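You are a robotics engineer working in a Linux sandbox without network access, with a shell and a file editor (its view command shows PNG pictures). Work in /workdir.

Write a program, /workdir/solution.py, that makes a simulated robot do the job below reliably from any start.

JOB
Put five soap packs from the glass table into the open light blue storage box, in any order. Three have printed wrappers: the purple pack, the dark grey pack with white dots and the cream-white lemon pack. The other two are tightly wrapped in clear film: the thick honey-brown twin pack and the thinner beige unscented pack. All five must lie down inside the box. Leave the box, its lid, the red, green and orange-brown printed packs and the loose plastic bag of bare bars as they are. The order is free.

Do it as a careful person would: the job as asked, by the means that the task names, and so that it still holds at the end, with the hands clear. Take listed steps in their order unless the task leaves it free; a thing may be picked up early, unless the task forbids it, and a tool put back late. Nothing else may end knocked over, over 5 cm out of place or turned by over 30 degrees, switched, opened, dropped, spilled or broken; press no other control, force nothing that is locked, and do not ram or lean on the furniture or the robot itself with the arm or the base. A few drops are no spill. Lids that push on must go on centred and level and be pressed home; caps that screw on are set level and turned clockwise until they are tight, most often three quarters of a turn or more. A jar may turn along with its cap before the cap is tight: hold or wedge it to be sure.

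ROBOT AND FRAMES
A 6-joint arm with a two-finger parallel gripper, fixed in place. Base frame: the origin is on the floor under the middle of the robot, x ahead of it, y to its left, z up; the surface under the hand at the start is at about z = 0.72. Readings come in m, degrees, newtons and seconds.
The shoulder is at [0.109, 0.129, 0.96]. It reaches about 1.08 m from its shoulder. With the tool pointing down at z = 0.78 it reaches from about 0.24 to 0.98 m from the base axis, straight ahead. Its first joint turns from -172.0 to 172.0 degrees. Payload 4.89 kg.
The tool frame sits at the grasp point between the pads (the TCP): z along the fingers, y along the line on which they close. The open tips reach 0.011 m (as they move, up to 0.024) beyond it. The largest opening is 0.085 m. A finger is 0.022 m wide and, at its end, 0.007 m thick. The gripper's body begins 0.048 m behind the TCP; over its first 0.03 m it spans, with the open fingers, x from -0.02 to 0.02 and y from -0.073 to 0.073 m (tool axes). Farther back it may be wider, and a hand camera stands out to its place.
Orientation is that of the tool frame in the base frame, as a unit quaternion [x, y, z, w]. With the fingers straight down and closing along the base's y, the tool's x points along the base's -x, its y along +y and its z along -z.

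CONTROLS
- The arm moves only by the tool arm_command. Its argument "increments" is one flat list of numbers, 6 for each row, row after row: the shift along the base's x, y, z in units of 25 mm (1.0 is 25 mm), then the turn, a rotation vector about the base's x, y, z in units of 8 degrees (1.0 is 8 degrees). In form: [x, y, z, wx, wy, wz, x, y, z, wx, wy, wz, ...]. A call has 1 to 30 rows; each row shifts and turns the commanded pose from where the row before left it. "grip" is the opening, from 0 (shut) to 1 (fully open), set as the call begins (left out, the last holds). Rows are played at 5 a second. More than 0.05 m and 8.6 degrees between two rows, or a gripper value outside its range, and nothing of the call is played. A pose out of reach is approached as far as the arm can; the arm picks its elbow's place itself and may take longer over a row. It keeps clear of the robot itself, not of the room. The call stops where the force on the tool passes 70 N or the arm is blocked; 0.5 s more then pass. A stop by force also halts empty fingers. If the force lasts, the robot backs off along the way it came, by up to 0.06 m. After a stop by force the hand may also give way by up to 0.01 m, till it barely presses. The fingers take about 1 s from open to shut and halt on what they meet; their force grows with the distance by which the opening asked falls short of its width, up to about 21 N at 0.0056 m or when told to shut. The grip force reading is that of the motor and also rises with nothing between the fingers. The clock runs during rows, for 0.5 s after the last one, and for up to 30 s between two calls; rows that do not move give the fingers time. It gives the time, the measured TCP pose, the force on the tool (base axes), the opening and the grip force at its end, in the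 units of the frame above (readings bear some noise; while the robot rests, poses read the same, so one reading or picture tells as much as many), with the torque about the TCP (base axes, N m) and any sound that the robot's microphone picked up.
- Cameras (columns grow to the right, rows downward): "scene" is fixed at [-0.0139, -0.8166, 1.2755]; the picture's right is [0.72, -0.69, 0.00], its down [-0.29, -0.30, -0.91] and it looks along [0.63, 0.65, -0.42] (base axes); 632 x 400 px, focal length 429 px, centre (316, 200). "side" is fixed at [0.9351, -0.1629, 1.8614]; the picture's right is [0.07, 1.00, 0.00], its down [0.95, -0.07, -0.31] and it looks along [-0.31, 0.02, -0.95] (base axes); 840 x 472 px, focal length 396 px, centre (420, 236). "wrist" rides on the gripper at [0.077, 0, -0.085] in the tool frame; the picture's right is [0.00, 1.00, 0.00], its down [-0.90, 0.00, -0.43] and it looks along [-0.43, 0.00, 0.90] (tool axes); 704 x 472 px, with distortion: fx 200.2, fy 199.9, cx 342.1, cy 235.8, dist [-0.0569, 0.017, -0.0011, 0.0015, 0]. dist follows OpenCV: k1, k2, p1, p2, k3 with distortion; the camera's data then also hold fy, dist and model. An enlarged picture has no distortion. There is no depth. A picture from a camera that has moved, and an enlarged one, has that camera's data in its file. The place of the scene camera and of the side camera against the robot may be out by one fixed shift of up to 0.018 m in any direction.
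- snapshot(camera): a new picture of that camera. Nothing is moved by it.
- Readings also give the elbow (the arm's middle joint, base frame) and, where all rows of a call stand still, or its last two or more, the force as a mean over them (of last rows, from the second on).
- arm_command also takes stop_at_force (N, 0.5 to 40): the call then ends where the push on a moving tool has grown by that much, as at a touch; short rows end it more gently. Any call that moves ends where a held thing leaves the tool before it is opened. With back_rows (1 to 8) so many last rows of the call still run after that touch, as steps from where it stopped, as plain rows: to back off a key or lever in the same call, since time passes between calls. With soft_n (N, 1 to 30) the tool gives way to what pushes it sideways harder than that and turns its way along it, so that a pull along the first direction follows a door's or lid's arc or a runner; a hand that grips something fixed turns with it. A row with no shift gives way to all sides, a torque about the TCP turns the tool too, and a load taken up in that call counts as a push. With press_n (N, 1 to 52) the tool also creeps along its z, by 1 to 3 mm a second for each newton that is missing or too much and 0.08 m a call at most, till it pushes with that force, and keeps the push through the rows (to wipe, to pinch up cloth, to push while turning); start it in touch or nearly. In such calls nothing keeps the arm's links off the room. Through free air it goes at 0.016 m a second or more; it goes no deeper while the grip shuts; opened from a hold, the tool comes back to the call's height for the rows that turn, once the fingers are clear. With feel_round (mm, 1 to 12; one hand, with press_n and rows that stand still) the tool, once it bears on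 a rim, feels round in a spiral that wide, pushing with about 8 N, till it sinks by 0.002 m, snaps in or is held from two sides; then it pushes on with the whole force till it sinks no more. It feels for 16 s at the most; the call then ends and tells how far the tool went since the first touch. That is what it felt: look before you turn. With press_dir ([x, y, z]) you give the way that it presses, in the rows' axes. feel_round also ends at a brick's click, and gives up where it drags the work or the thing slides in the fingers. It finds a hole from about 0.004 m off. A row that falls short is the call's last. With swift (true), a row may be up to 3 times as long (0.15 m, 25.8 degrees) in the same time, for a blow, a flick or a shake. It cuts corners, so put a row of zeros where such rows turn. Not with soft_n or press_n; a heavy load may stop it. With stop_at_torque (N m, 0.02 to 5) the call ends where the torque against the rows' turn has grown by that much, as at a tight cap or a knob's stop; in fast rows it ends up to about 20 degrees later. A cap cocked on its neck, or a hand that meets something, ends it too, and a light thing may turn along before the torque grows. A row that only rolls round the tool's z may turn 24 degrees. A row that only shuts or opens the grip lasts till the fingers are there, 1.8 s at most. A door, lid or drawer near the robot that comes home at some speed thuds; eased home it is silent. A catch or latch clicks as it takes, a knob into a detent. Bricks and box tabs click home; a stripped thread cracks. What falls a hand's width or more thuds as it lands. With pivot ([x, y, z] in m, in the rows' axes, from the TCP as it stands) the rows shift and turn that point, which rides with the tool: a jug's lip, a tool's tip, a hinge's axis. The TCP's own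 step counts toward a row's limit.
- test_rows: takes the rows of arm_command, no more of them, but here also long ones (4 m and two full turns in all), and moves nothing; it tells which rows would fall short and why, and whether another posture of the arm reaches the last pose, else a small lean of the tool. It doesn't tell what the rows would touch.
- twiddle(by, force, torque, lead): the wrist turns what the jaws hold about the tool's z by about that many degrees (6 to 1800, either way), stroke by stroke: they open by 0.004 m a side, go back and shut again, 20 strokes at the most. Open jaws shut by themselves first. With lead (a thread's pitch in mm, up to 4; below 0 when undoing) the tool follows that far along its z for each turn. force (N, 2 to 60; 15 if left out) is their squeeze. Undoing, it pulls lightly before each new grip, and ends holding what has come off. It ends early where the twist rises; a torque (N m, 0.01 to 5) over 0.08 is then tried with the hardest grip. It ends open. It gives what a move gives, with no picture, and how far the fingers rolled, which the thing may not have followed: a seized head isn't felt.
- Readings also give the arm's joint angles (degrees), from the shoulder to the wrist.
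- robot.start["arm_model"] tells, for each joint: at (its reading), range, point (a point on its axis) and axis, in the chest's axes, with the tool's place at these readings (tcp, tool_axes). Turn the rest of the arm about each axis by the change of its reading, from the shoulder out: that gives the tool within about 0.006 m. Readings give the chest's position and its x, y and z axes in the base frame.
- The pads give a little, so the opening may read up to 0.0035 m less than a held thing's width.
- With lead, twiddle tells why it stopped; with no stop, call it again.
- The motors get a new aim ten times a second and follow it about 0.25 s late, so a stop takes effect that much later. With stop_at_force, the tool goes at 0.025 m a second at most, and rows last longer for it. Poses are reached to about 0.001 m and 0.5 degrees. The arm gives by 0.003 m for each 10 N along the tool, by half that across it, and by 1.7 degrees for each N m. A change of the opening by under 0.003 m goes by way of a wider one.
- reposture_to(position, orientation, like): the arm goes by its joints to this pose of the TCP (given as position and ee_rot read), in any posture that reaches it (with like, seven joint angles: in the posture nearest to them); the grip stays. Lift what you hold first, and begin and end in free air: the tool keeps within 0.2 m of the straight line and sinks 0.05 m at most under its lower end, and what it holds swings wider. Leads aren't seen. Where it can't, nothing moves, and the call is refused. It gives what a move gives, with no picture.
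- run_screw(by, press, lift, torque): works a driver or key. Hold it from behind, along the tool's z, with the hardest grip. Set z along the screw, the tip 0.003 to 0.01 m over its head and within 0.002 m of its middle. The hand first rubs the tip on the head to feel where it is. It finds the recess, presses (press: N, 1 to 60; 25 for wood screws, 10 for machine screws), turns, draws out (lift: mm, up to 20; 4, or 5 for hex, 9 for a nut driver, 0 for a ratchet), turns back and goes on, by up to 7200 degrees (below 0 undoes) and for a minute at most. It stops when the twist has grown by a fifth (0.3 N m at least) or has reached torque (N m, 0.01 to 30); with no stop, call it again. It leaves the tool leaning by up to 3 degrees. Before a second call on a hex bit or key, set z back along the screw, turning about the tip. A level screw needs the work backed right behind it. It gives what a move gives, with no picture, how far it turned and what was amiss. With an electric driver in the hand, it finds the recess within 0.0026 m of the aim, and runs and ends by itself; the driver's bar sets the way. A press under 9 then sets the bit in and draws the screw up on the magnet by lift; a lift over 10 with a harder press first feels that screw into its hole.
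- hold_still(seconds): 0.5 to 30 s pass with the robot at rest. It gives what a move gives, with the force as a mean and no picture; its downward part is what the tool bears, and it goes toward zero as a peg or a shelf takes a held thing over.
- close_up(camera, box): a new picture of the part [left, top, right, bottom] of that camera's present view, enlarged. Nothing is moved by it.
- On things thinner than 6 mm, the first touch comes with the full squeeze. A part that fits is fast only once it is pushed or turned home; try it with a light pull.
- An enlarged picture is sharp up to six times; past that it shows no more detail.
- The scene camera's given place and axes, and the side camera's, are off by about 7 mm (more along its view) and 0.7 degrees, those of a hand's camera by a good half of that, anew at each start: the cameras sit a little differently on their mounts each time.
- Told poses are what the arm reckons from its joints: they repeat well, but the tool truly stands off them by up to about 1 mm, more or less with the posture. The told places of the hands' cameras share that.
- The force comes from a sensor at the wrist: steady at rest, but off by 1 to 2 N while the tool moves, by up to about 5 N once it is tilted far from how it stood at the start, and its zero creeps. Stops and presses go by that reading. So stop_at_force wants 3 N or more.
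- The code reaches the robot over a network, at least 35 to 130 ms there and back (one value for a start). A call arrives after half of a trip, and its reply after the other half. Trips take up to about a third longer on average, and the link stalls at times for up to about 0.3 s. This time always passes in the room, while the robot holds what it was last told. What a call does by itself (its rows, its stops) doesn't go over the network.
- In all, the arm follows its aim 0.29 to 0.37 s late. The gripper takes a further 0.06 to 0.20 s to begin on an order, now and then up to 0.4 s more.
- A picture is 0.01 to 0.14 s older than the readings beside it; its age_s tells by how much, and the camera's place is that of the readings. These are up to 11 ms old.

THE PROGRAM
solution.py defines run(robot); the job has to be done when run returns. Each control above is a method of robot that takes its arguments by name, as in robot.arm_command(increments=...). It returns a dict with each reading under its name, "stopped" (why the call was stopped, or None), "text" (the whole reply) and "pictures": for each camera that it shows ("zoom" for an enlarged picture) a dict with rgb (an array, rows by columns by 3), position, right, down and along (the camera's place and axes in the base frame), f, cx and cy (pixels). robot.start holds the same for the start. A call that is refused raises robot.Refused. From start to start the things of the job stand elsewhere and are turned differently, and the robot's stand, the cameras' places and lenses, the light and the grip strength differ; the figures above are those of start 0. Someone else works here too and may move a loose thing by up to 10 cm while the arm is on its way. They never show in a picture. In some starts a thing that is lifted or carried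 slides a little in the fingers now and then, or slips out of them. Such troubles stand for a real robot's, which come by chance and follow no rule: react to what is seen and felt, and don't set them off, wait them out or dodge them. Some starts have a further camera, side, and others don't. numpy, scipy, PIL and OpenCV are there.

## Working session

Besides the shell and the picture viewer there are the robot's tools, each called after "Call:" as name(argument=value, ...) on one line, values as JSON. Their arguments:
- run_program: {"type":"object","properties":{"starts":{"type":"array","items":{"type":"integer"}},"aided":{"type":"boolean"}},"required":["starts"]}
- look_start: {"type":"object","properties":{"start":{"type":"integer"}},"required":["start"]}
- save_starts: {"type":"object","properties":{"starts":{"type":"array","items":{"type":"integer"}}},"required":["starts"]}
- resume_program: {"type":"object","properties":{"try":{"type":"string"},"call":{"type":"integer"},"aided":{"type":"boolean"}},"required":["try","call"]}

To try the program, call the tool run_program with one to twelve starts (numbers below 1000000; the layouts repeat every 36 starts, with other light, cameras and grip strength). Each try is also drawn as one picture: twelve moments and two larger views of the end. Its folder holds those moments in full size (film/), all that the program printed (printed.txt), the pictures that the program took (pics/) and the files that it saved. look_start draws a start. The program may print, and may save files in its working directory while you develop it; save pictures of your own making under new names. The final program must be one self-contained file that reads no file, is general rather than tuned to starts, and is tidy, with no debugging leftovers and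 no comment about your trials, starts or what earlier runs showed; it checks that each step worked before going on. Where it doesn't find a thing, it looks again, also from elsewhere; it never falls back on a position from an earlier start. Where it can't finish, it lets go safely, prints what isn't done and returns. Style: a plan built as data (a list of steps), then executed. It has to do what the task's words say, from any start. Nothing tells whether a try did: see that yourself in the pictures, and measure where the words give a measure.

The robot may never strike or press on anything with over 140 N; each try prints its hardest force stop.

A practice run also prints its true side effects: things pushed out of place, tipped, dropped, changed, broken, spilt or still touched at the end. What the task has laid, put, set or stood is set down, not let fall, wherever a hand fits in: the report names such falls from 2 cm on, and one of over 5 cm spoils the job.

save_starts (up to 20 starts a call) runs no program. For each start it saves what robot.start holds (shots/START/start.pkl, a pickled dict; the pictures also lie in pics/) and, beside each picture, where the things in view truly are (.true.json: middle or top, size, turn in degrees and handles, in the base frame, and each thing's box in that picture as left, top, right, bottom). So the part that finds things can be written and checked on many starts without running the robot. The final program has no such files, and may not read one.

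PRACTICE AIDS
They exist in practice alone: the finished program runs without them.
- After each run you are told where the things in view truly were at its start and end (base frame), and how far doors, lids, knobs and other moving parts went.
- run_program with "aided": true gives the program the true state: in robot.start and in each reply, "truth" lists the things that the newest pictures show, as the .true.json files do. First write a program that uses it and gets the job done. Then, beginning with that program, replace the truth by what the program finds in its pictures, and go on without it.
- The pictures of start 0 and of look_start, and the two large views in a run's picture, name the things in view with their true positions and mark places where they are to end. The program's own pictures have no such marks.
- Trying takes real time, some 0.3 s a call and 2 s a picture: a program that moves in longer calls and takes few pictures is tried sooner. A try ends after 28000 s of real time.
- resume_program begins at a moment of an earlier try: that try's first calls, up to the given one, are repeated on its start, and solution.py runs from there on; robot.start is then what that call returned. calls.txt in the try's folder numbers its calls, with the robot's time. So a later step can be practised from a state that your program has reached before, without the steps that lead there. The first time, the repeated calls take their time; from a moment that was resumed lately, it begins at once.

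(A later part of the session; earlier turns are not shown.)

```bash
cd /workdir/dev; cat src/p2.py
```

```text
# ---------------------------------------------------------------- pictures

def blur(image, sigma):
    return cv2.GaussianBlur(image, (0, 0), sigma)


def shades(rgb):
    """ln(R/G), ln(B/G) and ln(brightness): a change of light only adds to these."""
    red, green, blue = np.moveaxis(np.log(np.float32(rgb) + 4), -1, 0)
    return np.stack([red - green, blue - green, (red + green + blue) / 3], -1)


def lookup(image, columns_rows):
    return cv2.remap(image, np.float32(columns_rows), None, cv2.INTER_LINEAR)


def hull(columns_rows):
    return cv2.convexHull(np.int32(np.round(columns_rows)))


def level_grid(centre, half, step):
    x, y = (np.arange(-reach, reach + step / 2, step) for reach in np.broadcast_to(half, 2))
    return centre + vectors(x, y[:, None], 0)


class View:
    """A wrist picture with the camera's place and a map of the pixels that the hand leaves clear."""

    def __init__(self, picture, tool, opening, mount):
        self.picture, self.tool, self.opening = picture, tool, opening
        self.rgb = np.float32(picture["rgb"])
        self.told = Frame(np.array(picture["position"]), np.c_[picture["right"], picture["down"], picture["along"]])
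        self.camera = self.told.carrying(mount)
        mask = np.zeros(self.rgb.shape[:2], np.uint8)
        finger = finger_sections(opening)
        parts = [finger[i:i + 2].reshape(-1, 3) * (1, side, 1) for i in range(4) for side in (-1, 1)]
        parts.append([(x, y, -0.052) for x in (-0.06, 0.024) for y in (-0.04, 0.04)])
        for part in parts:
            cv2.fillConvexPoly(mask, hull(self.pixels(tool.world(np.array(part)))), 1)
        mask[[0, -1]] = mask[:, [0, -1]] = 1
        self.clear = np.clip(cv2.distanceTransform(1 - mask, cv2.DIST_L2, 3) / 4 - 1, 0, 1)

    def remounted(self, mount):
        return View(self.picture, self.tool, self.opening, mount)

    def without(self, points):
        """The same view with the outline of these points blanked out."""
        view = object.__new__(View)
        vars(view).update(vars(self), clear=self.clear.copy())
        cv2.fillConvexPoly(view.clear, hull(self.pixels(points)), 0)
        return view

    def pixels(self, points):
        x, y, z = np.moveaxis(self.camera.local(points), -1, 0)
        z = np.maximum(z, 0.4 * np.hypot(x, y) + 1e-6)
        x, y, lens = x / z, y / z, self.picture
        k1, k2, p1, p2, k3 = lens["dist"]
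        r2 = x * x + y * y
        gain = 1 + r2 * (k1 + r2 * (k2 + r2 * k3))
        return np.stack([lens["cx"] - 0.5 + lens["f"] * (x * gain + 2 * p1 * x * y + p2 * (r2 + 2 * x * x)),
                         lens["cy"] - 0.5 + lens["fy"] * (y * gain + p1 * (r2 + 2 * y * y) + 2 * p2 * x * y)], -1)

    def rays(self, pixels):
        """Directions in the camera's own axes."""
        lens = self.picture
        matrix = np.array([[lens["f"], 0, lens["cx"] - 0.5], [0, lens["fy"], lens["cy"] - 0.5], [0, 0, 1]])
        flat = cv2.undistortPointsIter(np.float64(pixels)[:, None], matrix, np.float64(lens["dist"]),
                                       None, None, (3, 20, 1e-6))[:, 0]
        return unit(vectors(*flat.T, 1))

    def sample(self, points, image):
        pixels = self.pixels(points)
        return lookup(image, pixels), lookup(self.clear, pixels)


def nudge(change):
    """The frame for a shift and a rotation vector in degrees, or a stack of them."""
    return Frame(change[..., :3], Rotation.from_rotvec(change[..., 3:], degrees=True).as_matrix())


def calibrate(views):
    """The camera's true place against the told one: rays to the same feature must meet."""
    sift = cv2.SIFT_create(1500, contrastThreshold=0.015, enable_precise_upscale=True)
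    features = []
    for index, view in enumerate(views):
        mask = cv2.erode(np.uint8(view.clear), np.ones((21, 21), np.uint8))
        keys, codes = sift.detectAndCompute(cv2.cvtColor(np.uint8(view.rgb), cv2.COLOR_RGB2GRAY), mask)
        if len(keys) > 2:
            features.append((index, keys, view.rays([key.pt for key in keys]), np.sqrt(codes / codes.sum(1)[:, None])))
    pairs = [(i, j, rays[best.queryIdx], rays2[best.trainIdx], keys[best.queryIdx].size + keys2[best.trainIdx].size)
             for i, keys, rays, codes in features for j, keys2, rays2, codes2 in features
             if j < i and apart(views[i].told.p, views[j].told.p) > 0.05
             for best, second in cv2.BFMatcher().knnMatch(codes, codes2, k=2) if best.distance < 0.8 * second.distance]
    change, usual = np.zeros(6), np.array([0.004, 0.004, 0.009, 0.35, 0.35, 0.35])
    if len(pairs) < 50:
        return nudge(change)
    one, two, rays, rays2, sizes = map(np.array, zip(*pairs))
    told = Frame(np.array([view.told.p for view in views]), np.array([view.told.R for view in views]))

    def misses(change):
        eyes, axes = told.carrying(nudge(change))
        a, b = np.einsum("nij,nj->ni", axes[one], rays), np.einsum("nij,nj->ni", axes[two], rays2)
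        base = eyes[two] - eyes[one]
        slope = np.linalg.norm(np.hstack([np.cross(a, base), np.cross(b, base)]), axis=1)
        return (np.cross(a, b) * base).sum(1) / slope / (1 + 0.075 * sizes)

    for tolerance in np.repeat([0.008, 0.003, 0.0012], 5):
        trust = 1 / (1 + (misses(change) / tolerance) ** 2)
        change = least_squares(lambda c: np.r_[trust * misses(c) / 0.002, c / usual], change, x_scale=usual).x
    return nudge(change)


# ---------------------------------------------------------------- seeing the box

def fit_box(view, guess, reach=0.0):
    """The box whose rim best matches the picture, and the match (about 0.6 for a true one)."""
    outline, normals = rim_outline()
    shade = shades(blur(view.rgb, 0.6))
    blue, light = shade @ np.float32([-4, 1, 1]), shade[..., 2] / 0.3

    def step(rows, image, inset, band):
        rims = Frame(rows[:, :3], turn(rows[:, 3]))
        (inner, clear), (outer, clear2) = (view.sample(rims.world(outline + (side * band - inset) * normals), image)
                                           for side in (-1, 1))
        return (np.tanh(inner - outer) * clear * clear2).sum(1) / np.maximum((clear * clear2).sum(1), 0.6 * len(outline))

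    def match(rows, bands, inner_share=0.0):
        total = sum((1 - inner_share) * step(rows, blue, 0, band) for band in bands)
        if inner_share:
            total -= sum(inner_share * step(rows, light, RIM_WIDTH, band) for band in bands)
        return total / len(bands) - 100 * (rows[:, 2] - RIM) ** 2

    row = np.r_[guess.p[:2], RIM, attitude(guess.R)[0]]
    if reach:
        shifts = np.arange(-reach, reach + 0.001, 0.015)
        rows = row + np.stack(np.meshgrid(shifts, shifts, 0, np.arange(-90, 90, 7.5)), -1).reshape(-1, 4)
        row = rows[np.argmax(match(rows, (0.006, 0.014, 0.025)))]
    row, _ = climb(lambda rows: match(rows, (0.004, 0.008, 0.014)), row, (0.01, 0.01, 0.002, 4), 6)
    row, value = climb(lambda rows: match(rows, (0.0015, 0.004), 0.4), row, (0.003, 0.003, 0.004, 1.5), 10)
    outward = bearing(row)
    return Frame(np.r_[row[:2], 0], turn(outward + wrap(row[3] - outward, 180))), value


def spot_box(view):
    """Try the largest light blue patches of a picture as the box."""
    shade = shades(blur(view.rgb, 1.0))
    shade -= np.median(shade[view.clear > 0], 0)
    blue = (shade[..., 0] < -0.13) & (shade[..., 1] > -0.03) & (shade[..., 2] > 0)
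    _, _, stats, centres = cv2.connectedComponentsWithStats(np.uint8(blue))
    fits = [(None, 0.0)]
    for label in 1 + np.argsort(-stats[1:, cv2.CC_STAT_AREA])[:3]:
        eye, ray = view.camera.p, view.camera.R @ view.rays(centres[[label]])[0]
        if ray[2] < -0.2:
            fits.append(fit_box(view, Frame(eye + ray * (RIM - 0.03 - eye[2]) / ray[2], np.eye(3)), 0.09))
    return max(fits, key=lambda fit: fit[1])


def rim_shade(view, box):
    outline, normals = rim_outline()
    rgb, clear = view.sample(box.world(outline - RIM_WIDTH / 2 * normals + RIM * UP)[None], view.rgb)
    return np.median(shades(rgb[clear > 0.9]), 0)


def box_outline(box):
    outline, normals = rim_outline()
    latches = [(x, y, z) for x in (-0.05, 0.05) for y in (-0.165, 0.165) for z in (RIM - 0.04, RIM)]
    return box.world(np.vstack([outline + 0.004 * normals + RIM * UP, outline - 0.023 * normals + TABLE * UP, latches]))


# ---------------------------------------------------------------- seeing the packs

class Chart:
    """Views blended on a level plane: what lies at that height is sharp, all else smears."""

    CELL = 0.0025

    def __init__(self, views, centre, half):
        points = level_grid(centre, half, self.CELL / 2)
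        total, weight = np.float32(0), np.float32(1e-9)
        for view in views:
            rgb, clear = view.sample(points, view.rgb)
            way = points - view.camera.p
            share = np.float32(cv2.blur(clear, (9, 9)) * clear * way[..., 2] ** 4 / (way * way).sum(-1) ** 3)
            total, weight = total + share[..., None] * rgb, weight + share
        rgb, weight = (cv2.resize(image, None, fx=0.5, fy=0.5, interpolation=cv2.INTER_AREA)
                       for image in (total / weight[..., None], weight))
        self.origin, self.level = points[0, 0, :2] + self.CELL / 4, centre[2]
        self.seen = cv2.erode(np.minimum(weight / 0.3, 1), np.ones((5, 5), np.uint8))
        self.shade = shades(blur(rgb, 0.5))
        detail = np.abs(blur(self.shade[..., 2], 1.0) - blur(self.shade[..., 2], 2.0))
        self.look = np.dstack([shades(blur(rgb, 1.5)), np.log(blur(detail, 1.5) + 0.003)])

    def read(self, image, rows, points):
        """Values at points of rectangles that are given as rows of x, y and heading."""
        places = Frame(vectors(rows[:, 0], rows[:, 1], 0), turn(rows[:, 2])).world(points)
        return lookup(image, (places[..., :2] - self.origin) / self.CELL)

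    def within(self, image, rows, face):
        return self.read(image, rows, level_grid(0, 1, 0.5).reshape(-1, 3) * np.maximum(np.r_[face, 0] / 2 - 0.012, 0))

    def rate(self, rows, face, look, vary, band):
        """How well rectangles have this look within and an edge all round (about 11 for a true one)."""
        half = np.r_[face, 0] / 2
        normals = np.repeat([(1, 0, 0), (-1, 0, 0), (0, 1, 0), (0, -1, 0)], 6, 0)
        border = half * (normals + np.tile(np.linspace(-0.8, 0.8, 6), 4)[:, None] * np.abs(normals[:, [1, 0, 2]]))
        seen = self.within(self.seen, rows, face)
        off = (self.within(self.look, rows, face) - look) / vary * seen[..., None]
        odd = (off[..., :3] ** 2).mean(1).sum(1) + np.median(off[..., 3], 1) ** 2
        inner, outer = border - band * normals, border + band * normals
        step = self.read(self.shade, rows, inner) - self.read(self.shade, rows, outer)
        step *= (self.read(self.seen, rows, inner) * self.read(self.seen, rows, outer))[..., None]
        edges = np.linalg.norm(step.reshape(-1, 8, 3, 3).mean(2) * (3, 3, 1), axis=-1)
        return np.log(np.clip(edges, 0.03, 0.6) / 0.1).sum(1) - odd / 2 - 12 * (1 - seen.mean(1))

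    def find(self, face, look, vary, count):
        """The best rectangles that lie apart, as (rating, row)."""
        odd = (((cv2.blur(self.look, (11, 11)) - look) / vary) ** 2).sum(-1) + 100 * (1 - self.seen)
        odd = odd[::2, ::2]
        cells = np.argsort(odd, None)[:max(odd.size // 40, 500)]
        y, x = np.unravel_index(cells[odd.ravel()[cells] < 40], odd.shape)
        if not len(x):
            return []
        rows = vectors(2 * self.CELL * x[:, None], 2 * self.CELL * y[:, None], np.arange(0, 180, 12)).reshape(-1, 3)
        rows[:, :2] += self.origin
        values, found = self.rate(rows, face, look, vary, 0.006), []
        while len(found) < count and values.max() > -10:
            row = rows[np.argmax(values)]
            values[apart(rows, row) < 0.045] = -np.inf
            row, value = climb(lambda rows: self.rate(rows, face, look, vary, 0.004), row, (0.004, 0.004, 5), 6, 80)
            found.append((value, row))
        return found

    def suggest(self, name, look, vary, count, pitch=0.0, roll=0.0):
        """Packs in this attitude whose upper side the chart may show, as (rating, pack)."""
        size, axes = np.r_[KINDS[name].face, KINDS[name].size[2]], np.abs(turn(0, pitch, roll))
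        middle = self.level - np.min(size / 2 / (axes[2] + 1e-9))
        if middle - (axes @ size)[2] / 2 < TABLE - 0.008:
            return []
        return [(value, Thing(name, Frame(np.r_[row[:2], middle], turn(row[2], pitch, roll))))
                for value, row in self.find((axes @ size)[:2], look, vary, count)]


class Silhouette:
    """One view of a pack, with a vote in every cell for the pack or for what surrounds it."""

    CELL, BINS = 0.001, 40
    EDGES = np.array([(i + side, (i + 1) % 6 + side) for side in (0, 6) for i in range(6)] + [(i, i + 6) for i in range(6)])

    def __init__(self, view, centre):
        points = level_grid(centre, 0.11, self.CELL)
        self.origin, self.eye = points[0, 0], view.camera.p
        self.rgb, self.clear = view.sample(points, view.rgb)
        self.shade = shades(blur(self.rgb, 0.8))
        self.votes = self.sums = np.zeros_like(self.clear)

    @staticmethod
    def shape(name):
        """Corners of a pack with the crimped ends of its wrapper, where these show."""
        kind = KINDS[name]
        body, width, height = kind.face[0] / 2 - 0.001, kind.size[1] / 2 - 0.001, kind.size[2] / 2
        end = kind.size[0] / 2 if kind.crimped else body + 0.001
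        profile = [(end, 0), (body, height), (-body, height), (-end, 0), (-body, -height), (body, -height)]
        return np.array([(x, y, z) for y in (-width, width) for x, z in profile])

    def cells(self, points):
        way = points - self.eye
        level = self.eye[:2] + way[..., :2] * (self.origin[2] - self.eye[2]) / np.minimum(way[..., 2:], -0.01)
        return np.float32((level - self.origin[:2]) / self.CELL)

    def depth(self, corners):
        """How many cells each cell lies within the outline of these corners; negative outside."""
        mask = cv2.fillConvexPoly(np.zeros(self.clear.shape, np.uint8), hull(self.cells(corners)), 1)
        return cv2.distanceTransform(mask, cv2.DIST_L2, 3) - cv2.distanceTransform(1 - mask, cv2.DIST_L2, 3)

    def learn(self, corners, margin):
        """Vote by the colours found inside and around the outline of these corners."""
        depth = self.depth(corners)
        inside = (self.clear > 0.5) & (depth > margin)
        around = (self.clear > 0.5) & (depth < -margin) & (depth > -25)
        if min(inside.sum(), around.sum()) < 300:
            return
        spread = np.arcsinh((self.shade - np.median(self.shade[inside], 0)) / (0.1, 0.1, 1.5)) * (8, 8, 14)
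        cube = (self.BINS,) * 3
        bins = np.ravel_multi_index(np.moveaxis(np.int32(spread + self.BINS / 2), -1, 0), cube, mode="clip")
        own, other = (ndimage.gaussian_filter(np.bincount(bins[part], minlength=self.BINS ** 3).reshape(cube)
                                              / part.sum(), 1.0).ravel()[bins] for part in (inside, around))
        self.votes = np.float32((own - other) / (own + other + 1e-5) * self.clear)
        self.sums = np.cumsum(self.votes, 1) - self.votes / 2

    def sharpness(self, corners, width=8):
        """How well the outline parts the votes next to it: 1 at best, 0 by chance."""
        depth = self.depth(corners)
        band = np.abs(depth) < width
        return (self.votes * np.sign(depth))[band].sum() / max(self.clear[band].sum(), 0.6 * band.sum(), 1)

    def support(self, corners, lines=40):
        """The area that votes for the pack, less that against it, within each outline of a stack."""
        cells = self.cells(corners)
        low, high = cells[..., 1].min(1, keepdims=True), cells[..., 1].max(1, keepdims=True)
        y = low + (high - low) * (np.arange(lines, dtype=np.float32) + 0.5) / lines
        a, b = cells[:, self.EDGES[:, 0], None], cells[:, self.EDGES[:, 1], None]
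        share = (y[:, None] - a[..., 1]) / (b[..., 1] - a[..., 1] + 1e-4)
        x, cut = a[..., 0] + share * (b[..., 0] - a[..., 0]), (share >= 0) & (share <= 1)
        left, right = (cv2.remap(self.sums, end, y, cv2.INTER_LINEAR, borderMode=cv2.BORDER_REPLICATE)
                       for end in (np.where(cut, x, 1e4).min(1), np.where(cut, x, -1e4).max(1)))
        return (right - left).mean(1) * (high - low)[:, 0] * self.CELL ** 2


# The freedoms of a fit: shifts along and turns about the base's axes.
ON_LEVEL = np.array([0.004, 0.004, 0, 0, 0, 4])
ANYHOW = np.array([0.005, 0.005, 0.008, 7, 7, 5])
SHARP = 0.47  # a fit that is sharper than this is a true one

Fit = namedtuple("Fit", "pack support sharpness")


def fit_pack(silhouettes, pack, freedom, learn=True):
    """Move a pack till its outline fits all views."""
    shape = Silhouette.shape(pack.name) @ pack.frame.R.T

    def corners(changes):
        return nudge(changes).shifted(pack.frame.p).world(shape)

    def support(changes):
        points = corners(changes)
        sunk = beyond(TABLE - 0.004, points[..., 2].min(1))
        return np.mean([each.support(points) for each in silhouettes], 0) / np.prod(KINDS[pack.name].face) - 20 * sunk

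    change = np.zeros(6)
    for margin, scale in ((5, 1.0), (3, 0.6), (2, 0.3)):
        if learn:
            for each in silhouettes:
                each.learn(corners(change), margin)
        change, value = climb(support, change, scale * freedom, 7)
    fitted = Frame(pack.frame.p + change[:3], nudge(change).R @ pack.frame.R)
    return Fit(Thing(pack.name, fitted), value, np.mean([each.sharpness(corners(change)) for each in silhouettes]))


def measure(views, pack):
    """Fit a pack to the views; its height and tilt change only if that is clearly better."""
    silhouettes = [Silhouette(view, pack.frame.p) for view in views]
    level = fit_pack(silhouettes, pack, ON_LEVEL)
    free = fit_pack(silhouettes, level.pack, ANYHOW)
    level = fit_pack(silhouettes, level.pack, ON_LEVEL / 2, learn=False)
    return fit_pack(silhouettes, free.pack, ANYHOW) if free.support > level.support + 0.06 else level


def inventory(views, white, names, centre, half):
    """The things on the table, each place given to the kind that suits it best, and the light's true shade."""
    levels = {name: round(KINDS[name].size[2] - 0.001, 2) for name in names}
    charts = {level: Chart(views, np.r_[centre[:2], TABLE + level], half) for level in set(levels.values())}
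    for _ in range(2):
        offers = [(value, name, row) for name in names for value, row in
                  charts[levels[name]].find(KINDS[name].face, white + KINDS[name].look, KINDS[name].vary, 4)]
        things, shifts = [], []
        for value, name, row in sorted(offers, key=lambda offer: -offer[0]):
            thing, chart = lying(name, row, row[2]), charts[levels[name]]
            again = any(other.name == name for other in things)
            if value < 1 or (again and (name != "red" or value < 7)):
                continue
            if all(other.distance(thing.frame.p) > 0.012 for other in things):
                things.append(thing)
                shifts.append(np.median(chart.within(chart.look, row[None], KINDS[name].face)[0], 0) - KINDS[name].look)
        if len(shifts) >= 5:
            white = np.median(shifts, 0)
    return things, white
```

```bash
cd /workdir/dev; cat src/p3.py
```

```text
# ---------------------------------------------------------------- planning grasps and places

# pack: the held pack in the tool frame. width: what the fingers hold.
Hold = namedtuple("Hold", "pack width")
Grasp = namedtuple("Grasp", "tool opening way hold")


def lean_of(tool):
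    """Angle of the fingers from straight down."""
    return np.degrees(np.arccos(np.clip(-tool.R[..., 2, 2], -1, 1)))


def clearance(points, box, things):
    """Least distance of each set of points from the table, the box's wall and the things."""
    gaps = [points[..., 2] - TABLE - 0.002, distance_to_wall(box, points) - 0.004]
    return np.min([gap.min(-1) for gap in gaps + [thing.distance(points) for thing in things]], 0)


def stance(pack):
    """The pack's axes and half sizes as a hand from above meets it: along, across the fingers, up."""
    steep = np.abs(pack.frame.R[2])
    across = 1 if steep[1] < 0.7 else 2
    along, upward = sorted({0, 1, 2} - {across}, key=lambda axis: steep[axis])
    x, z = pack.frame.R[:, along], pack.frame.R[:, upward] * np.sign(pack.frame.R[2, upward])
    return Frame(pack.frame.p, np.c_[x, np.cross(z, x), z]), pack.half[[along, across, upward]]


def usual_bite(half):
    """How far the fingertips reach down the pack's sides."""
    return min(0.03, 2 * half[2] - 0.009)


def gripping(base, half, bite, lean, along=0.0, aside=0.0, twist=0.0, slant=0.0):
    """The tool frame for a grip on a pack that has this stance."""
    axes = turn(twist, lean, slant) @ FLIP
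    place = vectors(along, aside, half[2] - bite) - tip_reach(2 * half[1]) * axes[..., 2]
    return Frame(base.p + place @ base.R.T, base.R @ axes)


def usual_hold(name, lean):
    pack = lying(name, (0, 0), 0)
    tool = gripping(pack.frame, pack.half, usual_bite(pack.half), lean)
    return Hold(Thing(name, pack.frame.seen_from(tool)), 2 * pack.half[1])


def plan_grasp(pack, best_lean, box, things, failed):
    """The grasp with room for the fingers that is nearest to the usual one and unlike the failed ones."""
    upright, half = stance(pack)
    near = [thing for thing in things if apart(thing.frame.p, pack.frame.p) < 0.2]
    deepest, plans = usual_bite(half), []
    for end in (0, 180):
        base = Frame(upright.p, upright.R @ turn(end))
        way = unit(UP - base.R[:, 1] * base.R[2, 1])
        for gap in (0.011, 0.007, 0.004):
            opening = min(WIDEST, 2 * (half[1] + gap))
            hand = hand_points(opening)

            def rate(rows):
                bite, lean, along, aside, twist, slant = rows.T
                tool = gripping(base, half, *rows.T)
                points = tool.world(hand)
                room = np.minimum(clearance(points, box, near), clearance(points + 0.04 * way, box, []))
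                play = opening / 2 - half[1] - np.abs(aside) - np.radians(0.011 * np.abs(twist) + bite * np.abs(slant))
                faults = (beyond(-0.003, room) + beyond(0.003, play) + beyond(bite, deepest) + beyond(0.012, bite)
                          + beyond(np.abs(along), half[0] - 0.015) + strain(tool) + beyond(lean_of(tool), 42) / 500
                          + beyond(np.abs(rows[:, 4:]), 12).sum(1) / 500)
                flaws = (3 * beyond(0.004, room) + beyond(0.008, play) + 0.4 * np.abs(along) + 0.5 * np.abs(aside)
                         + 0.7 * (deepest - bite) + (np.abs(lean - best_lean) + np.abs(twist) + np.abs(slant)) / 2000
                         + beyond(lean_of(tool), 25) / 2000 + strain(tool.shifted(0.06 * way))
                         + np.abs(posture(tool)[3] - 135) / 3e5)
                for other in failed:
                    flaws += 2 * beyond(0.012, np.linalg.norm(tool.p - other, axis=-1))
                return -20 * faults - flaws

            row, value = climb(rate, (deepest, best_lean, 0, 0, 0, 0), (0.003, 8, 0.012, 0.002, 2, 2), 10, 80)
            hold = Hold(Thing(pack.name, pack.frame.seen_from(gripping(base, half, *row[:3]))), 2 * half[1])
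            plans.append((value, Grasp(gripping(base, half, *row), opening, way, hold)))
            if value > -0.004:
                break
    value, grasp = max(plans, key=lambda plan: plan[0])
    return grasp if value > -0.12 else None


def resting_places(name, box, contents):
    """For a pack laid across the box: places along the box, the level there and the margin against tipping."""
    grid = level_grid(0, (0.05, 0.13), 0.002)
    heights = np.max([np.full(grid.shape[:2], FLOOR)] + [thing.heights(box.world(grid)) for thing in contents], 0)
    places = []
    for y in np.arange(-0.09, 0.0901, 0.002):
        under = np.abs(grid[:, 0, 1] - y) <= KINDS[name].size[1] / 2 + 0.002
        level = heights[under].max()
        bearers = grid[under][heights[under] > level - 0.007][:, :2] - (0, y)
        places.append((y, level, min(bearers.max(0).min(), -bearers.min(0).max())))
    return np.array(places).T


def setting_down(hold, xy, level, axes):
    """Tool frames with these axes that have the held pack over xy, its lowest corner at the level."""
    corners = hold.pack.corners @ np.swapaxes(axes, -1, -2)
    middle = corners.mean(-2)
    return Frame(vectors(xy[..., 0] - middle[..., 0], xy[..., 1] - middle[..., 1], level - corners[..., 2].min(-1)), axes)


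def tilt_when(hold, axes):
    broad = hold.pack.frame.R[:, hold.pack.half == hold.pack.half.min()]
    return np.degrees(np.arccos(np.minimum(np.abs(axes[..., 2, :] @ broad).max(-1), 1)))


def plan_place(hold, liked, box, contents, shunned):
    """A low, steady place in the box that the hand can reach: its rating, the tool frame and the level."""
    ys, levels, margins = resting_places(hold.pack.name, box, contents)
    hand, corners = hand_points(hold.width + 0.006), hold.pack.corners
    heading = attitude(box.R)[0]
    height = 2 * hold.pack.half[2]

    def poses(rows):
        x, y, pitch, roll = rows.T
        spot = np.abs(y[:, None] - ys).argmin(1)
        return setting_down(hold, box.world(vectors(x, y, 0)), levels[spot], turn(heading, pitch, roll) @ FLIP), spot

    def rate(rows):
        tool, spot = poses(rows)
        points, pack = tool.world(hand), tool.world(corners)
        wall_room, pack_room = distance_to_wall(box, points).min(1), room_in_box(box, pack).min(1)
        room = clearance(points[:, hand[:, 2] > -0.05], box, contents)
        at_rim = tool.shifted((RIM - levels[spot])[:, None] * UP)
        tilt, hanging = tilt_when(hold, tool.R), np.sort(pack[..., 2])[:, 3] - levels[spot]
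        faults = (beyond(0.003, wall_room) + beyond(-0.003, room) + beyond(0.001, pack_room) + strain(tool)
                  + beyond(0.01, margins[spot]) + beyond(tilt, 23) / 500 + beyond(levels[spot] + height, RIM - 0.004))
        flaws = (levels[spot] - FLOOR + 2 * beyond(0.011, wall_room) + 2 * beyond(0.007, pack_room) + beyond(0.006, room)
                 + 0.5 * beyond(0.022, margins[spot]) + beyond(strain(at_rim), 0.014) + 0.4 * hanging
                 + 0.1 * np.abs(rows[:, 0]) + 0.4 * np.abs(rows[:, 1] - liked))
        for y in shunned:
            flaws += 6 * beyond(0.015, np.abs(rows[:, 1] - y))
        return -40 * faults - flaws

    pitches = np.arange(-10, 41, 2.0)
    level_pitch = pitches[np.argmin(tilt_when(hold, turn(0, pitches) @ FLIP))]
    rows = np.stack(np.meshgrid(0, ys[1::2], level_pitch, np.arange(-20, 21, 5)), -1).reshape(-1, 4)
    row, value = climb(rate, rows[np.argmax(rate(rows))], (0.003, 0.003, 1, 3), 8, 80)
    tool, spot = poses(row[None])
    return value, tool.pick(0), levels[spot[0]]


def plan_relaying(hold, xy, box, things):
    """A tool frame that sets the held pack on the table at xy, as nearly flat as the hand allows."""
    hand = hand_points(min(WIDEST, hold.width + 0.02))
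    near = [thing for thing in things if apart(thing.frame.p, xy) < 0.25]

    def poses(rows):
        return setting_down(hold, xy, TABLE, turn(*rows.T) @ FLIP)

    def rate(rows):
        tool = poses(rows)
        faults = beyond(0.002, clearance(tool.world(hand), box, near)) + strain(tool) + beyond(lean_of(tool), 48) / 500
        return -20 * faults - tilt_when(hold, tool.R) / 1000 - np.abs(posture(tool)[3] - 120) / 1e5

    rows = np.stack(np.meshgrid(np.arange(0, 360, 20), *[np.arange(-45, 46, 15)] * 2), -1).reshape(-1, 3)
    row, _ = climb(rate, rows[np.argmax(rate(rows))], (10, 6, 6))
    return poses(row[None]).pick(0)


def looking_down(point, heading, offset):
    """A tool frame that has the camera over the point, by this offset ahead and to the left."""
    plans = []
    for turned in (0, 180, 90, -90):
        for pitch in (12, 16, 20, 25, 30):
            axes = turn(heading + turned, pitch) @ FLIP
            tool = Frame(np.r_[point[:2], RIM + 0.16] - axes @ CAMERA, axes)
            both = max(strain(tool.shifted(turn(heading + turned) @ [-0.01, side, 0])) for side in (-0.07, 0.07))
            cost = 10 * both + pitch / 1000 + (0.03 if turned % 180 else 0) + abs(posture(tool)[3] - 135) / 1e4
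            plans.append((cost, tool.shifted(turn(heading + turned) @ [*offset, 0])))
    return min(plans, key=lambda plan: plan[0])[1]


# ---------------------------------------------------------------- moving the arm

class Trouble(Exception):
    """A step did not work out."""


class Slipped(Trouble):
    """The held pack has left the fingers."""


class Arm:
    def __init__(self, robot):
        self.robot, self.state = robot, robot.start
        self.mount = nudge(np.zeros(6))
        self.hold = None

    @property
    def tool(self):
        return Frame(np.array(self.state["position"]), Rotation.from_quat(self.state["ee_rot"]).as_matrix())

    @property
    def opening(self):
        return self.state["grip_width"]

    def look(self):
        picture = self.robot.snapshot(camera="wrist")["pictures"]["wrist"]
        return View(picture, self.tool, self.opening, self.mount)

    def follow(self, path, **options):
        """Play a stack of tool frames as rows; False if the arm was stopped on the way."""
        for first in range(0, len(path.p), 30):
            here, part = self.tool, path.pick(slice(first, first + 30))
            shifts = np.diff(np.vstack([here.p, part.p]), axis=0)
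            turns = Rotation.from_matrix(part.R) * Rotation.from_matrix([here.R, *part.R[:-1]]).inv()
            rows = np.hstack([shifts / 0.025, turns.as_rotvec(degrees=True) / 8])
            try:
                self.state = self.robot.arm_command(increments=rows.ravel().tolist(), **options)
            except self.robot.Refused as refusal:
                raise Trouble(f"a move was refused: {refusal}") from refusal
            stop = self.state["stopped"] or ""
            if self.hold and ("left the tool" in stop or self.opening < self.hold.width - 0.01):
                raise Slipped("it slipped out of the fingers")
            if stop:
                return False
        return True

    def route(self, goal):
        """Closely spaced frames from here to the goal, round the shoulder and within the last joint's range."""
        def measures(tool):
            heading, pitch, roll = attitude(tool.R @ FLIP)
            _, _, first, last = posture(tool)
            unwound = first + 180 - last
            return apart(tool.p, SHOULDER), bearing(tool.p), tool.p[2], unwound + wrap(heading - unwound), pitch, roll

        radius, angle, z, heading, pitch, roll = np.linspace(measures(self.tool), measures(goal), 300).T
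        places = SHOULDER * (1, 1, 0) + vectors(radius * np.cos(np.radians(angle)), radius * np.sin(np.radians(angle)), z)
        return tool_frame(places, heading, pitch, roll)

    def glide(self, route, stride, **options):
        """Follow a route with a gentle start and end, in rows of at most this length."""
        route = within_reach(route)
        turns = Rotation.from_matrix(route.R[1:]) * Rotation.from_matrix(route.R[:-1]).inv()
        effort = np.maximum(np.linalg.norm(np.diff(route.p, axis=0), axis=1) / stride, np.degrees(turns.magnitude()) / 7)
        effort = np.r_[0, np.cumsum(effort)]
        share = np.linspace(0, 1, int(1.3 * effort[-1]) + 2)[1:]
        marks = np.searchsorted(effort, effort[-1] * (share + np.sin(np.pi * share / 2) ** 2) / 2)
        if not self.follow(route.pick(np.minimum(np.r_[marks, len(effort)], len(effort) - 1)), **options):
            raise Trouble(f"the arm was stopped: {self.state['stopped']}")

    def move(self, goal, stride=0.04, **options):
        self.glide(self.route(goal), stride, **options)

    def feel(self, goal, stride):
        """Go straight toward the goal till something is touched; returns what is left of the way."""
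        here = self.tool
        count = int(np.linalg.norm(goal.p - here.p) / stride) + 1
        places = np.linspace(here.p, goal.p, count + 1)[1:]
        self.follow(within_reach(Frame(places, np.tile(goal.R, (count, 1, 1)))), stop_at_force=4)
        return self.tool.p[2] - goal.p[2]

    def set_opening(self, width, rows=3):
        here = self.tool
        self.follow(Frame(np.tile(here.p, (rows, 1)), np.tile(here.R, (rows, 1, 1))), grip=min(width / WIDEST, 1.0))
```

```bash
cd /workdir/dev; cat src/p4.py; cat src/harness.py src/drop.py
```

```text
# ---------------------------------------------------------------- the job

# A pack's number is the place along the box, from its middle, where it should best lie.
PLAN = [
    ("find_box",),
    ("survey",),
    ("inspect_box",),
    ("stow", "lemon", 0.0),
    ("stow", "beige", -0.03),
    ("stow", "twin", 0.06),
    ("stow", "grey", -0.03),
    ("stow", "purple", 0.058),
    ("review",),
    ("withdraw",),
]
WANTED = {step[1]: step[2] for step in PLAN if step[0] == "stow"}
ATTEMPTS = 14
SAFE = RIM + 0.06  # a height of the TCP at which the empty hand clears everything

# Survey poses: radius, bearing from that of the box, height, heading from the bearing, pitch.
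SURVEY = [(0.48, -5, 1.08, 30, 30), (0.60, -42, 1.08, 90, 25), (0.68, -5, 1.10, 180, 25), (0.58, 28, 1.08, 260, 25)]
WIDER_SURVEY = [(0.76, 24, 1.06, 60, 25), (0.45, 15, 1.04, 120, 15), (0.45, -45, 1.04, 120, 15),
                (0.72, -55, 1.06, 60, 25), (0.78, -25, 1.06, 45, 28)]
FROM_BOTH_SIDES = [(-0.01, -0.07), (-0.01, 0.07)]
FROM_BOTH_ENDS = [(0.06, 0.0), (-0.08, 0.0)]

# Attitudes of a pack, as pitch and roll.
FLAT = [(0, 0)]
ASKEW = [(0, 90), (90, 0), (40, 0), (-40, 0), (0, 40), (0, -40)]
ASKEW_VARY = np.array([1.3, 1.3, 1.6, 3.0])


class Job:
    def __init__(self, robot):
        self.arm = Arm(robot)
        self.views = []  # taken while the camera's mounting is not yet known
        self.box = self.white = None
        self.things = []
        self.homes = []  # places on the table where a pack has lain
        self.stowed = set()

    # What is known

    def known(self, name):
        return next((thing for thing in self.things if thing.name == name), None)

    def others(self, name):
        return [thing for thing in self.things if thing.name != name]

    def remember(self, pack):
        self.things = self.others(pack.name) + [pack]

    def inside(self, thing):
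        return room_in_box(self.box, thing.frame.p) > -RIM_WIDTH

    def contents(self, but=None):
        return [thing for thing in self.others(but) if self.inside(thing)]

    @staticmethod
    def is_free(point, things, margin=0.002):
        return all(thing.distance(point) > margin for thing in things)

    def lies_in_box(self, pack):
        return self.inside(pack) and pack.tilt < 20 and pack.top < RIM + 0.004

    def appearance(self, name, boxed):
        kind = KINDS[name]
        return self.white + kind.look + BOX_LIGHT * boxed, kind.vary * BOX_VARY ** boxed

    # Looking

    def look_from(self, tool):
        self.arm.move(tool, 0.048, grip=1.0)
        return self.arm.look()

    def look_round(self, poses):
        return [self.look_from(tool_frame(polar(radius, angle, z), angle + heading, pitch))
                for radius, offset, z, heading, pitch in poses for angle in [bearing(self.box.p) + offset]]

    def look_down(self, point, heading, offsets):
        return [self.look_from(looking_down(point, heading, offset)) for offset in offsets]

    def look_into_box(self):
        return self.look_from(tool_frame(self.box.world(np.array([[-0.07, 0, 1.0]]))[0], attitude(self.box.R)[0], 25))

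    def find_box(self):
        self.arm.move(self.arm.tool.at_height(max(self.arm.tool.p[2], SAFE)), grip=1.0)
        self.views = [self.arm.look()]
        for angle in (0, -40, 30, -75):
            self.views.append(self.look_from(tool_frame(polar(0.5, angle, 1.15), angle + 25, 40)))
            self.box, match = spot_box(self.views[-1])
            if match > 0.3:
                self.views.append(self.look_into_box())
                self.box, match = fit_box(self.views[-1], self.box, 0.09)
                if match > 0.45:
                    self.white = np.r_[rim_shade(self.views[-1], self.box), 0]
                    return
        self.box = None
        raise Trouble("the box was not found")

    def survey(self):
        """Calibrate the camera on views all over the table and find the things in them."""
        over_box = len(self.views) - 1
        self.views += self.look_round(SURVEY)
        self.arm.mount = calibrate(self.views)
        views = [view.remounted(self.arm.mount) for view in self.views]
        self.box, _ = fit_box(views[over_box], self.box)
        self.take_stock(views)
        self.homes = [thing.frame.p for thing in self.things if thing.name in WANTED]

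    def take_stock(self, views):
        kept = [thing for thing in self.things if self.inside(thing) and (thing.name in self.stowed or thing.name not in WANTED)]
        outline = box_outline(self.box)
        found, self.white = inventory([view.without(outline) for view in views], self.white,
                                      [name for name in KINDS if name not in self.stowed],
                                      polar(0.55, bearing(self.box.p) / 2 - 12, 0), (0.46, 0.72))
        self.things = kept + [thing for thing in found if apart(thing.frame.p, SHOULDER) < 1.1]

    def inspect_box(self):
        """Find the packs that are in the box already."""
        views = self.look_down(self.box.p, attitude(self.box.R)[0], FROM_BOTH_SIDES)
        self.follow_box(views[0])
        offers = []
        for name in KINDS.keys() - WANTED.keys():
            chart = Chart(views, self.box.p + (FLOOR + KINDS[name].size[2]) * UP, 0.15)
            offers += chart.suggest(name, *self.appearance(name, True), 4)
        for value, thing in sorted(offers, key=lambda offer: -offer[0]):
            if value > 2 and self.inside(thing) and self.is_free(thing.frame.p, self.things, 0.02):
                fit = fit_pack([Silhouette(view, thing.frame.p) for view in views], thing, ON_LEVEL)
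                note("inspect", thing.name, value, fit.sharpness, self.box.local(fit.pack.frame.p))
                if fit.sharpness > SHARP:
                    self.things.append(fit.pack)

    def follow_box(self, view):
        """Check that the box is where it was, and move it with its contents if not."""
        box, match = fit_box(view, self.box)
        if match < 0.45:
            box, match = max((box, match), fit_box(view, self.box, 0.12), key=lambda fit: fit[1])
        note("box", match, self.box.local(box.p))
        if match < 0.35:
            raise Trouble("the box is not where it was")
        if apart(box_outline(box), box_outline(self.box)).max() > 0.008:
            self.things = [Thing(thing.name, box.carrying(thing.frame.seen_from(self.box))) if self.inside(thing)
                           else thing for thing in self.things]
            self.box = box

    def recognise(self, views, guess, tops, attitudes):
        """The best fit of a pack near the guess, with its top at one of these heights, or None."""
        name, boxed, others = guess.name, self.inside(guess), self.others(guess.name)
        if not boxed:
            views = [view.without(box_outline(self.box)) for view in views]
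        look, vary = self.appearance(name, boxed)
        charts = [Chart(views, guess.frame.at_height(top).p, 0.2) for top in tops]
        offers, fits = [(7.0, guess)], []
        for pitch, roll in attitudes:
            found = [(value - 20 * apart(pack.frame.p, guess.frame.p), pack) for chart in charts
                     for value, pack in chart.suggest(name, look, vary * ASKEW_VARY ** (len(tops) > 1), 3, pitch, roll)
                     if value > 2 and self.inside(pack) == boxed and self.is_free(pack.frame.p, others)]
            offers += sorted(found, key=lambda offer: -offer[0])[:2]
        for value, pack in offers:
            fit = measure(views, pack)
            note("recognise", name, pack.tilt, value, fit.sharpness, fit.support, fit.pack.frame.p, fit.pack.tilt)
            if fit.sharpness > SHARP and self.is_free(fit.pack.frame.p, others):
                fits.append((fit.sharpness + value / 30, fit.pack))
        return max(fits, key=lambda fit: fit[0])[1] if fits else None

    def examine(self, guess):
        """The pack as it lies near the guess, or None. One that is not plainly flat gets more views."""
        point, heading = guess.frame.p, attitude(stance(guess)[0].R)[0]
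        if self.inside(guess):
            along = np.clip(self.box.local(point)[1], -0.058, 0.058)
            point, heading = self.box.p + along * self.box.R[:, 1], attitude(self.box.R)[0]
        views = self.look_down(point, heading, FROM_BOTH_SIDES)
        pack = self.recognise(views, guess, [guess.top], FLAT)
        if pack is None or pack.tilt > 12:
            views += self.look_down(point, heading, FROM_BOTH_ENDS)
            tops = TABLE + KINDS[guess.name].size[2] + np.arange(0, 0.13, 0.025)
            pack = self.recognise(views, pack or guess, tops, FLAT + ASKEW)
        return pack

    def search(self, name, poses):
        """Look for a pack all over the table from these poses or, without any, in the box."""
        if poses:
            self.take_stock(self.look_round(poses))
        else:
            self.remember(lying(name, self.box.p, attitude(self.box.R)[0], RIM - 0.08))

    def locate(self, name):
        """Measure a pack from close by; where it is not found, look for it again from elsewhere."""
        searches = [SURVEY, [], WIDER_SURVEY + SURVEY]
        for _ in range(10):
            guess = self.known(name)
            if guess is None:
                if not searches:
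                    break
                self.search(name, searches.pop(0))
                continue
            pack = self.examine(guess)
            self.things = self.others(name) + ([pack] if pack else [])
            if pack and apart(pack.frame.p, guess.frame.p) < 0.04:
                return pack
        return None

    # Handling

    def pick(self, pack, grasp):
        arm = self.arm
        above = grasp.tool.shifted(0.055 * grasp.way)
        arm.move(above.at_height(max(SAFE, above.p[2])), grip=grasp.opening / WIDEST)
        arm.move(above, 0.03)
        fit = fit_pack([Silhouette(arm.look(), pack.frame.p)], pack, ON_LEVEL)
        shift = fit.pack.frame.p - pack.frame.p
        note("low", pack.name, fit.sharpness, shift)
        if fit.sharpness < SHARP - 0.03 or np.linalg.norm(shift) > 0.01:
            raise Trouble("it is no longer where it was measured")
        goal = grasp.tool.shifted(shift / 2)
        arm.move(goal.shifted(0.035 * grasp.way), 0.02)
        if arm.feel(goal, 0.004) > 0.005 and arm.feel(goal, 0.002) > 0.005:
            self.failed.append(grasp.tool.p)
            raise Trouble("the fingers met something on the way down")
        arm.set_opening(0, rows=1)
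        if abs(arm.opening - grasp.hold.width) > 0.006:
            self.failed.append(grasp.tool.p)
            arm.set_opening(grasp.opening)
            raise Trouble("the fingers did not close on it")
        arm.hold = grasp.hold

    def carry(self, place):
        """Lift the held pack and bring it over the place, high enough for the rim only near the box."""
        arm = self.arm
        sag = max(tool.p[2] - tool.world(arm.hold.pack.corners)[:, 2].min() for tool in (arm.tool, place))
        low = max([thing.top for thing in self.others(arm.hold.pack.name) if not self.inside(thing)] + [TABLE + 0.06]) + 0.03
        high = RIM + 0.028

        def raised(tool):
            outside = -room_in_box(self.box, tool.p * (1, 1, 0) + RIM * UP)
            z = np.maximum(high - beyond(outside, 0.15), low) + sag
            return Frame(vectors(tool.p[..., 0], tool.p[..., 1], z), tool.R)

        arm.move(raised(arm.tool), 0.03)
        arm.glide(raised(arm.route(place)), 0.035)

    def lower(self, place):
        """Lower the held pack till it bears on something; False if that is well above the place."""
        arm = self.arm
        if arm.tool.p[2] > place.p[2] + 0.035:
            arm.move(place.at_height(arm.tool.p[2]), 0.01)
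            arm.feel(place.shifted(0.025 * UP), 0.005)
        for _ in range(3):
            left = arm.feel(place.shifted(-0.035 * UP), 0.0025) - 0.035
            note("lower", left, arm.state["stopped"])
            if left < 0.024:
                return True
        return False

    def let_go(self, gap):
        arm = self.arm
        hold, arm.hold = arm.hold, None
        arm.set_opening(max(hold.width, arm.opening) + gap)
        self.fallen_from = None
        return Thing(hold.pack.name, arm.tool.carrying(hold.pack.frame))

    def put_in_box(self, liked):
        arm, name = self.arm, self.arm.hold.pack.name
        value, place, level = plan_place(arm.hold, liked, self.box, self.contents(name), self.shunned)
        if value < -0.25:
            return self.put_on_table()
        self.carry(place)
        self.follow_box(arm.look())
        value, place, level = plan_place(arm.hold, liked, self.box, self.contents(name), self.shunned)
        note("place", value, self.box.local(place.p), attitude(place.R @ FLIP), level)
        if not self.lower(place):
            self.shunned.append(self.box.local(place.carrying(arm.hold.pack.frame).p)[1])
            raise Trouble("it met something on its way into the box")
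        pack = self.let_go(0.006)
        self.remember(lying(name, pack.frame.p, attitude(self.box.R)[0], level))

    def put_on_table(self):
        arm, name = self.arm, self.arm.hold.pack.name
        others, middle = self.others(name), np.mean(self.homes, 0)
        spots = np.concatenate([np.linspace(home, middle, 5) for home in self.homes])
        room = np.min([thing.distance(spots) for thing in others] + [distance_to_wall(self.box, spots)], 0)
        spot = spots[np.argmax(np.minimum(room, 0.13) - 0.05 * apart(spots, middle))]
        place = plan_relaying(arm.hold, spot, self.box, others)
        self.carry(place)
        self.lower(place)
        pack = self.let_go(0.02)
        self.remember(lying(name, pack.frame.p, attitude(stance(pack)[0].R)[0]))
        arm.move(arm.tool.shifted(-0.05 * arm.tool.R[:, 2]), 0.01)

    def rise(self):
        if self.arm.tool.p[2] < SAFE:
            self.arm.move(self.arm.tool.at_height(SAFE), 0.02)

    def note_slip(self):
        """Expect a pack that has slipped to lie under the hand."""
        pack = self.let_go(0.0)
        self.fallen_from = pack.frame.p[2]
        under = [thing.heights(pack.frame.p * (1, 1, 0)) for thing in self.contents(pack.name)]
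        self.remember(lying(pack.name, pack.frame.p, attitude(stance(pack)[0].R)[0], max(under + [TABLE])))

    def free_hand(self):
        """Lay down whatever is held and take the hand up."""
        try:
            if self.arm.hold:
                self.put_on_table()
        except Slipped:
            self.note_slip()
        self.rise()

    def transfer(self, pack, liked):
        name = pack.name
        best_lean = max((4, 8, 12, 16), key=lambda lean: plan_place(
            usual_hold(name, lean), liked, self.box, self.contents(name), self.shunned)[0] - abs(lean - 10) / 1e4)
        grasp = plan_grasp(pack, best_lean, self.box, self.others(name), self.failed)
        if grasp is None:
            self.failed.append(pack.frame.p)
            raise Trouble("there is no room for the fingers")
        note("grasp", best_lean, attitude(grasp.tool.R @ FLIP), grasp.opening, grasp.hold.pack.frame.p)
        self.pick(pack, grasp)
        self.put_in_box(liked)

    def stow(self, name, liked):
        """Work on a pack till it is seen to lie in the box."""
        self.stowed.discard(name)
        self.failed, self.shunned, self.fallen_from = [], [], None
        for attempt in range(ATTEMPTS + 1):
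            try:
                pack = self.locate(name)
                fell = pack and self.fallen_from and self.fallen_from > pack.frame.p[2] + 0.025
                if pack and self.lies_in_box(pack) and (not fell or len(self.failed) > 2):
                    self.stowed.add(name)
                    return
                if pack is None or attempt == ATTEMPTS:
                    break
                self.transfer(pack, liked)
            except Trouble as trouble:
                print(f"{name} pack: {trouble}")
                if isinstance(trouble, Slipped):
                    self.note_slip()
            self.free_hand()
        raise Trouble(f"the {name} pack " + ("could not be laid in the box" if self.known(name) else "was not found"))

    def review(self):
        """Look again at the packs on top, which later work may have upset."""
        for name in list(WANTED)[:-1]:
            pack = self.known(name)
            if name in self.stowed and all(other.heights(pack.frame.p * (1, 1, 0)) < pack.top for other in self.contents(name)):
                self.stow(name, WANTED[name])

    def withdraw(self):
        self.free_hand()
        self.arm.move(tool_frame(polar(0.6, bearing(self.arm.tool.p), 1.08), bearing(self.arm.tool.p) + 45, 20), grip=1.0)


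def run(robot):
    job = Job(robot)
    for action, *arguments in PLAN:
        try:
            getattr(job, action)(*arguments)
        except Trouble as trouble:
            print(f"Step {action} failed: {trouble}.")
            if job.box is None:
                break
    missing = [name for name in WANTED if name not in job.stowed]
    print(f"Not done, not lying in the box: {', '.join(missing)}." if missing else "All five packs lie in the box.")


# ======== development harness
import pickle, traceback, builtins, time
TRACE, LOG = [], []
def note(*a):
    with np.printoptions(precision=4, suppress=True):
        TRACE.append(' '.join(('%.4f' % x) if isinstance(x, (float, np.floating)) else str(np.array(x)) if isinstance(x, tuple) else str(x) for x in a))
def print(*a):
    note('PRINT', *a); builtins.print(*a)
class Spy:
    def __init__(s, robot): s.r = robot; s.start = robot.start; s.Refused = robot.Refused; s.state = robot.start; s.n = 0
    def arm_command(s, **k):
        s.state = r = s.r.arm_command(**k); s.n += 1
        note('   [%d] t=%.1f rows %d' % (s.n, r['time'], len(k['increments']) // 6), r['position'], 'F', r['ft_force'], 'w', r['grip_width'], 'j6', r['joint angles'][6], r['stopped'] or '')
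        return r
    def snapshot(s, **k):
        r = s.r.snapshot(**k); s.n += 1
        tag = [f.name for f in traceback.extract_stack() if f.name in ('find_box', 'survey', 'inspect_box', 'examine', 'locate', 'pick', 'put_in_box', 'gather')]
        LOG.append(dict(tag=tag[-1] if tag else '', call=s.n, state={k: v for k, v in s.state.items() if k not in ('pictures', 'text', 'truth')}, pic=r['pictures']['wrist'], truth=r.get('truth'),
                        known=[(t.name, tuple(t.frame)) for t in JOB[0].things], box=None if JOB[0].box is None else tuple(JOB[0].box), white=JOB[0].white, mount=tuple(JOB[0].arm.mount)))
        note('   [%d] picture' % s.n, len(LOG) - 1, LOG[-1]['tag'])
        return r
JOB = []
_init, _run = Job.__init__, run
def _keep(self, robot): _init(self, robot); JOB[:] = [self]
Job.__init__ = _keep
def run(robot):
    try:
        _run(Spy(robot))
    finally:
        for t in JOB[0].things: note('END', t.name, t.frame.p, t.tilt)
        pickle.dump(LOG, open('log.pkl', 'wb')); open('trace.txt', 'w').write('\n'.join(TRACE))


# ======== deliberate drops, for practising the recovery
DROPPED, RNG = {}, []
_put = Job.put_in_box
def _drop(self, liked):
    arm, name = self.arm, self.arm.hold.pack.name
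    if not RNG: RNG.append(np.random.default_rng(int(arm.robot.start['pictures']['wrist']['rgb'].sum())))
    rng = RNG[0]
    if DROPPED.get(name, 0) >= 1 or rng.random() < 0.25: return _put(self, liked)
    DROPPED[name] = DROPPED.get(name, 0) + 1
    value, place, level = plan_place(arm.hold, liked, self.box, self.contents(name), self.shunned)
    route = arm.route(place); far = rng.choice([0, 0.03, 0.06, 0.09, 0.12, 0.16, 0.2, 0.24, 0.28, 0.32]) + rng.uniform(0, .02)
    k = np.argmax(apart(route.p, place.p) <= far)
    self.carry(route.pick(k))
    print('DEV drop', name, round(far, 3))
    arm.state = arm.robot.arm_command(increments=[0] * 18, grip=1.0)
    raise Slipped('dropped on purpose')
Job.put_in_box = _drop
_ex = Job.examine
def _examine(self, guess):
    pack = _ex(self, guess)
    tr = [t for t in LOG[-1]['truth'] or [] if tuple(t.get('size', ())) == KINDS[guess.name].size]
    LOG[-1]['result'] = (guess.name, tuple(guess.frame), None if pack is None else tuple(pack.frame))
    note('EXAMINE', guess.name, None if pack is None else (pack.frame.p, ), None if pack is None else pack.tilt, 'TRUTH', [(t['centre'], t.get('tilt')) for t in tr])
    return pack
Job.examine = _examine
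```

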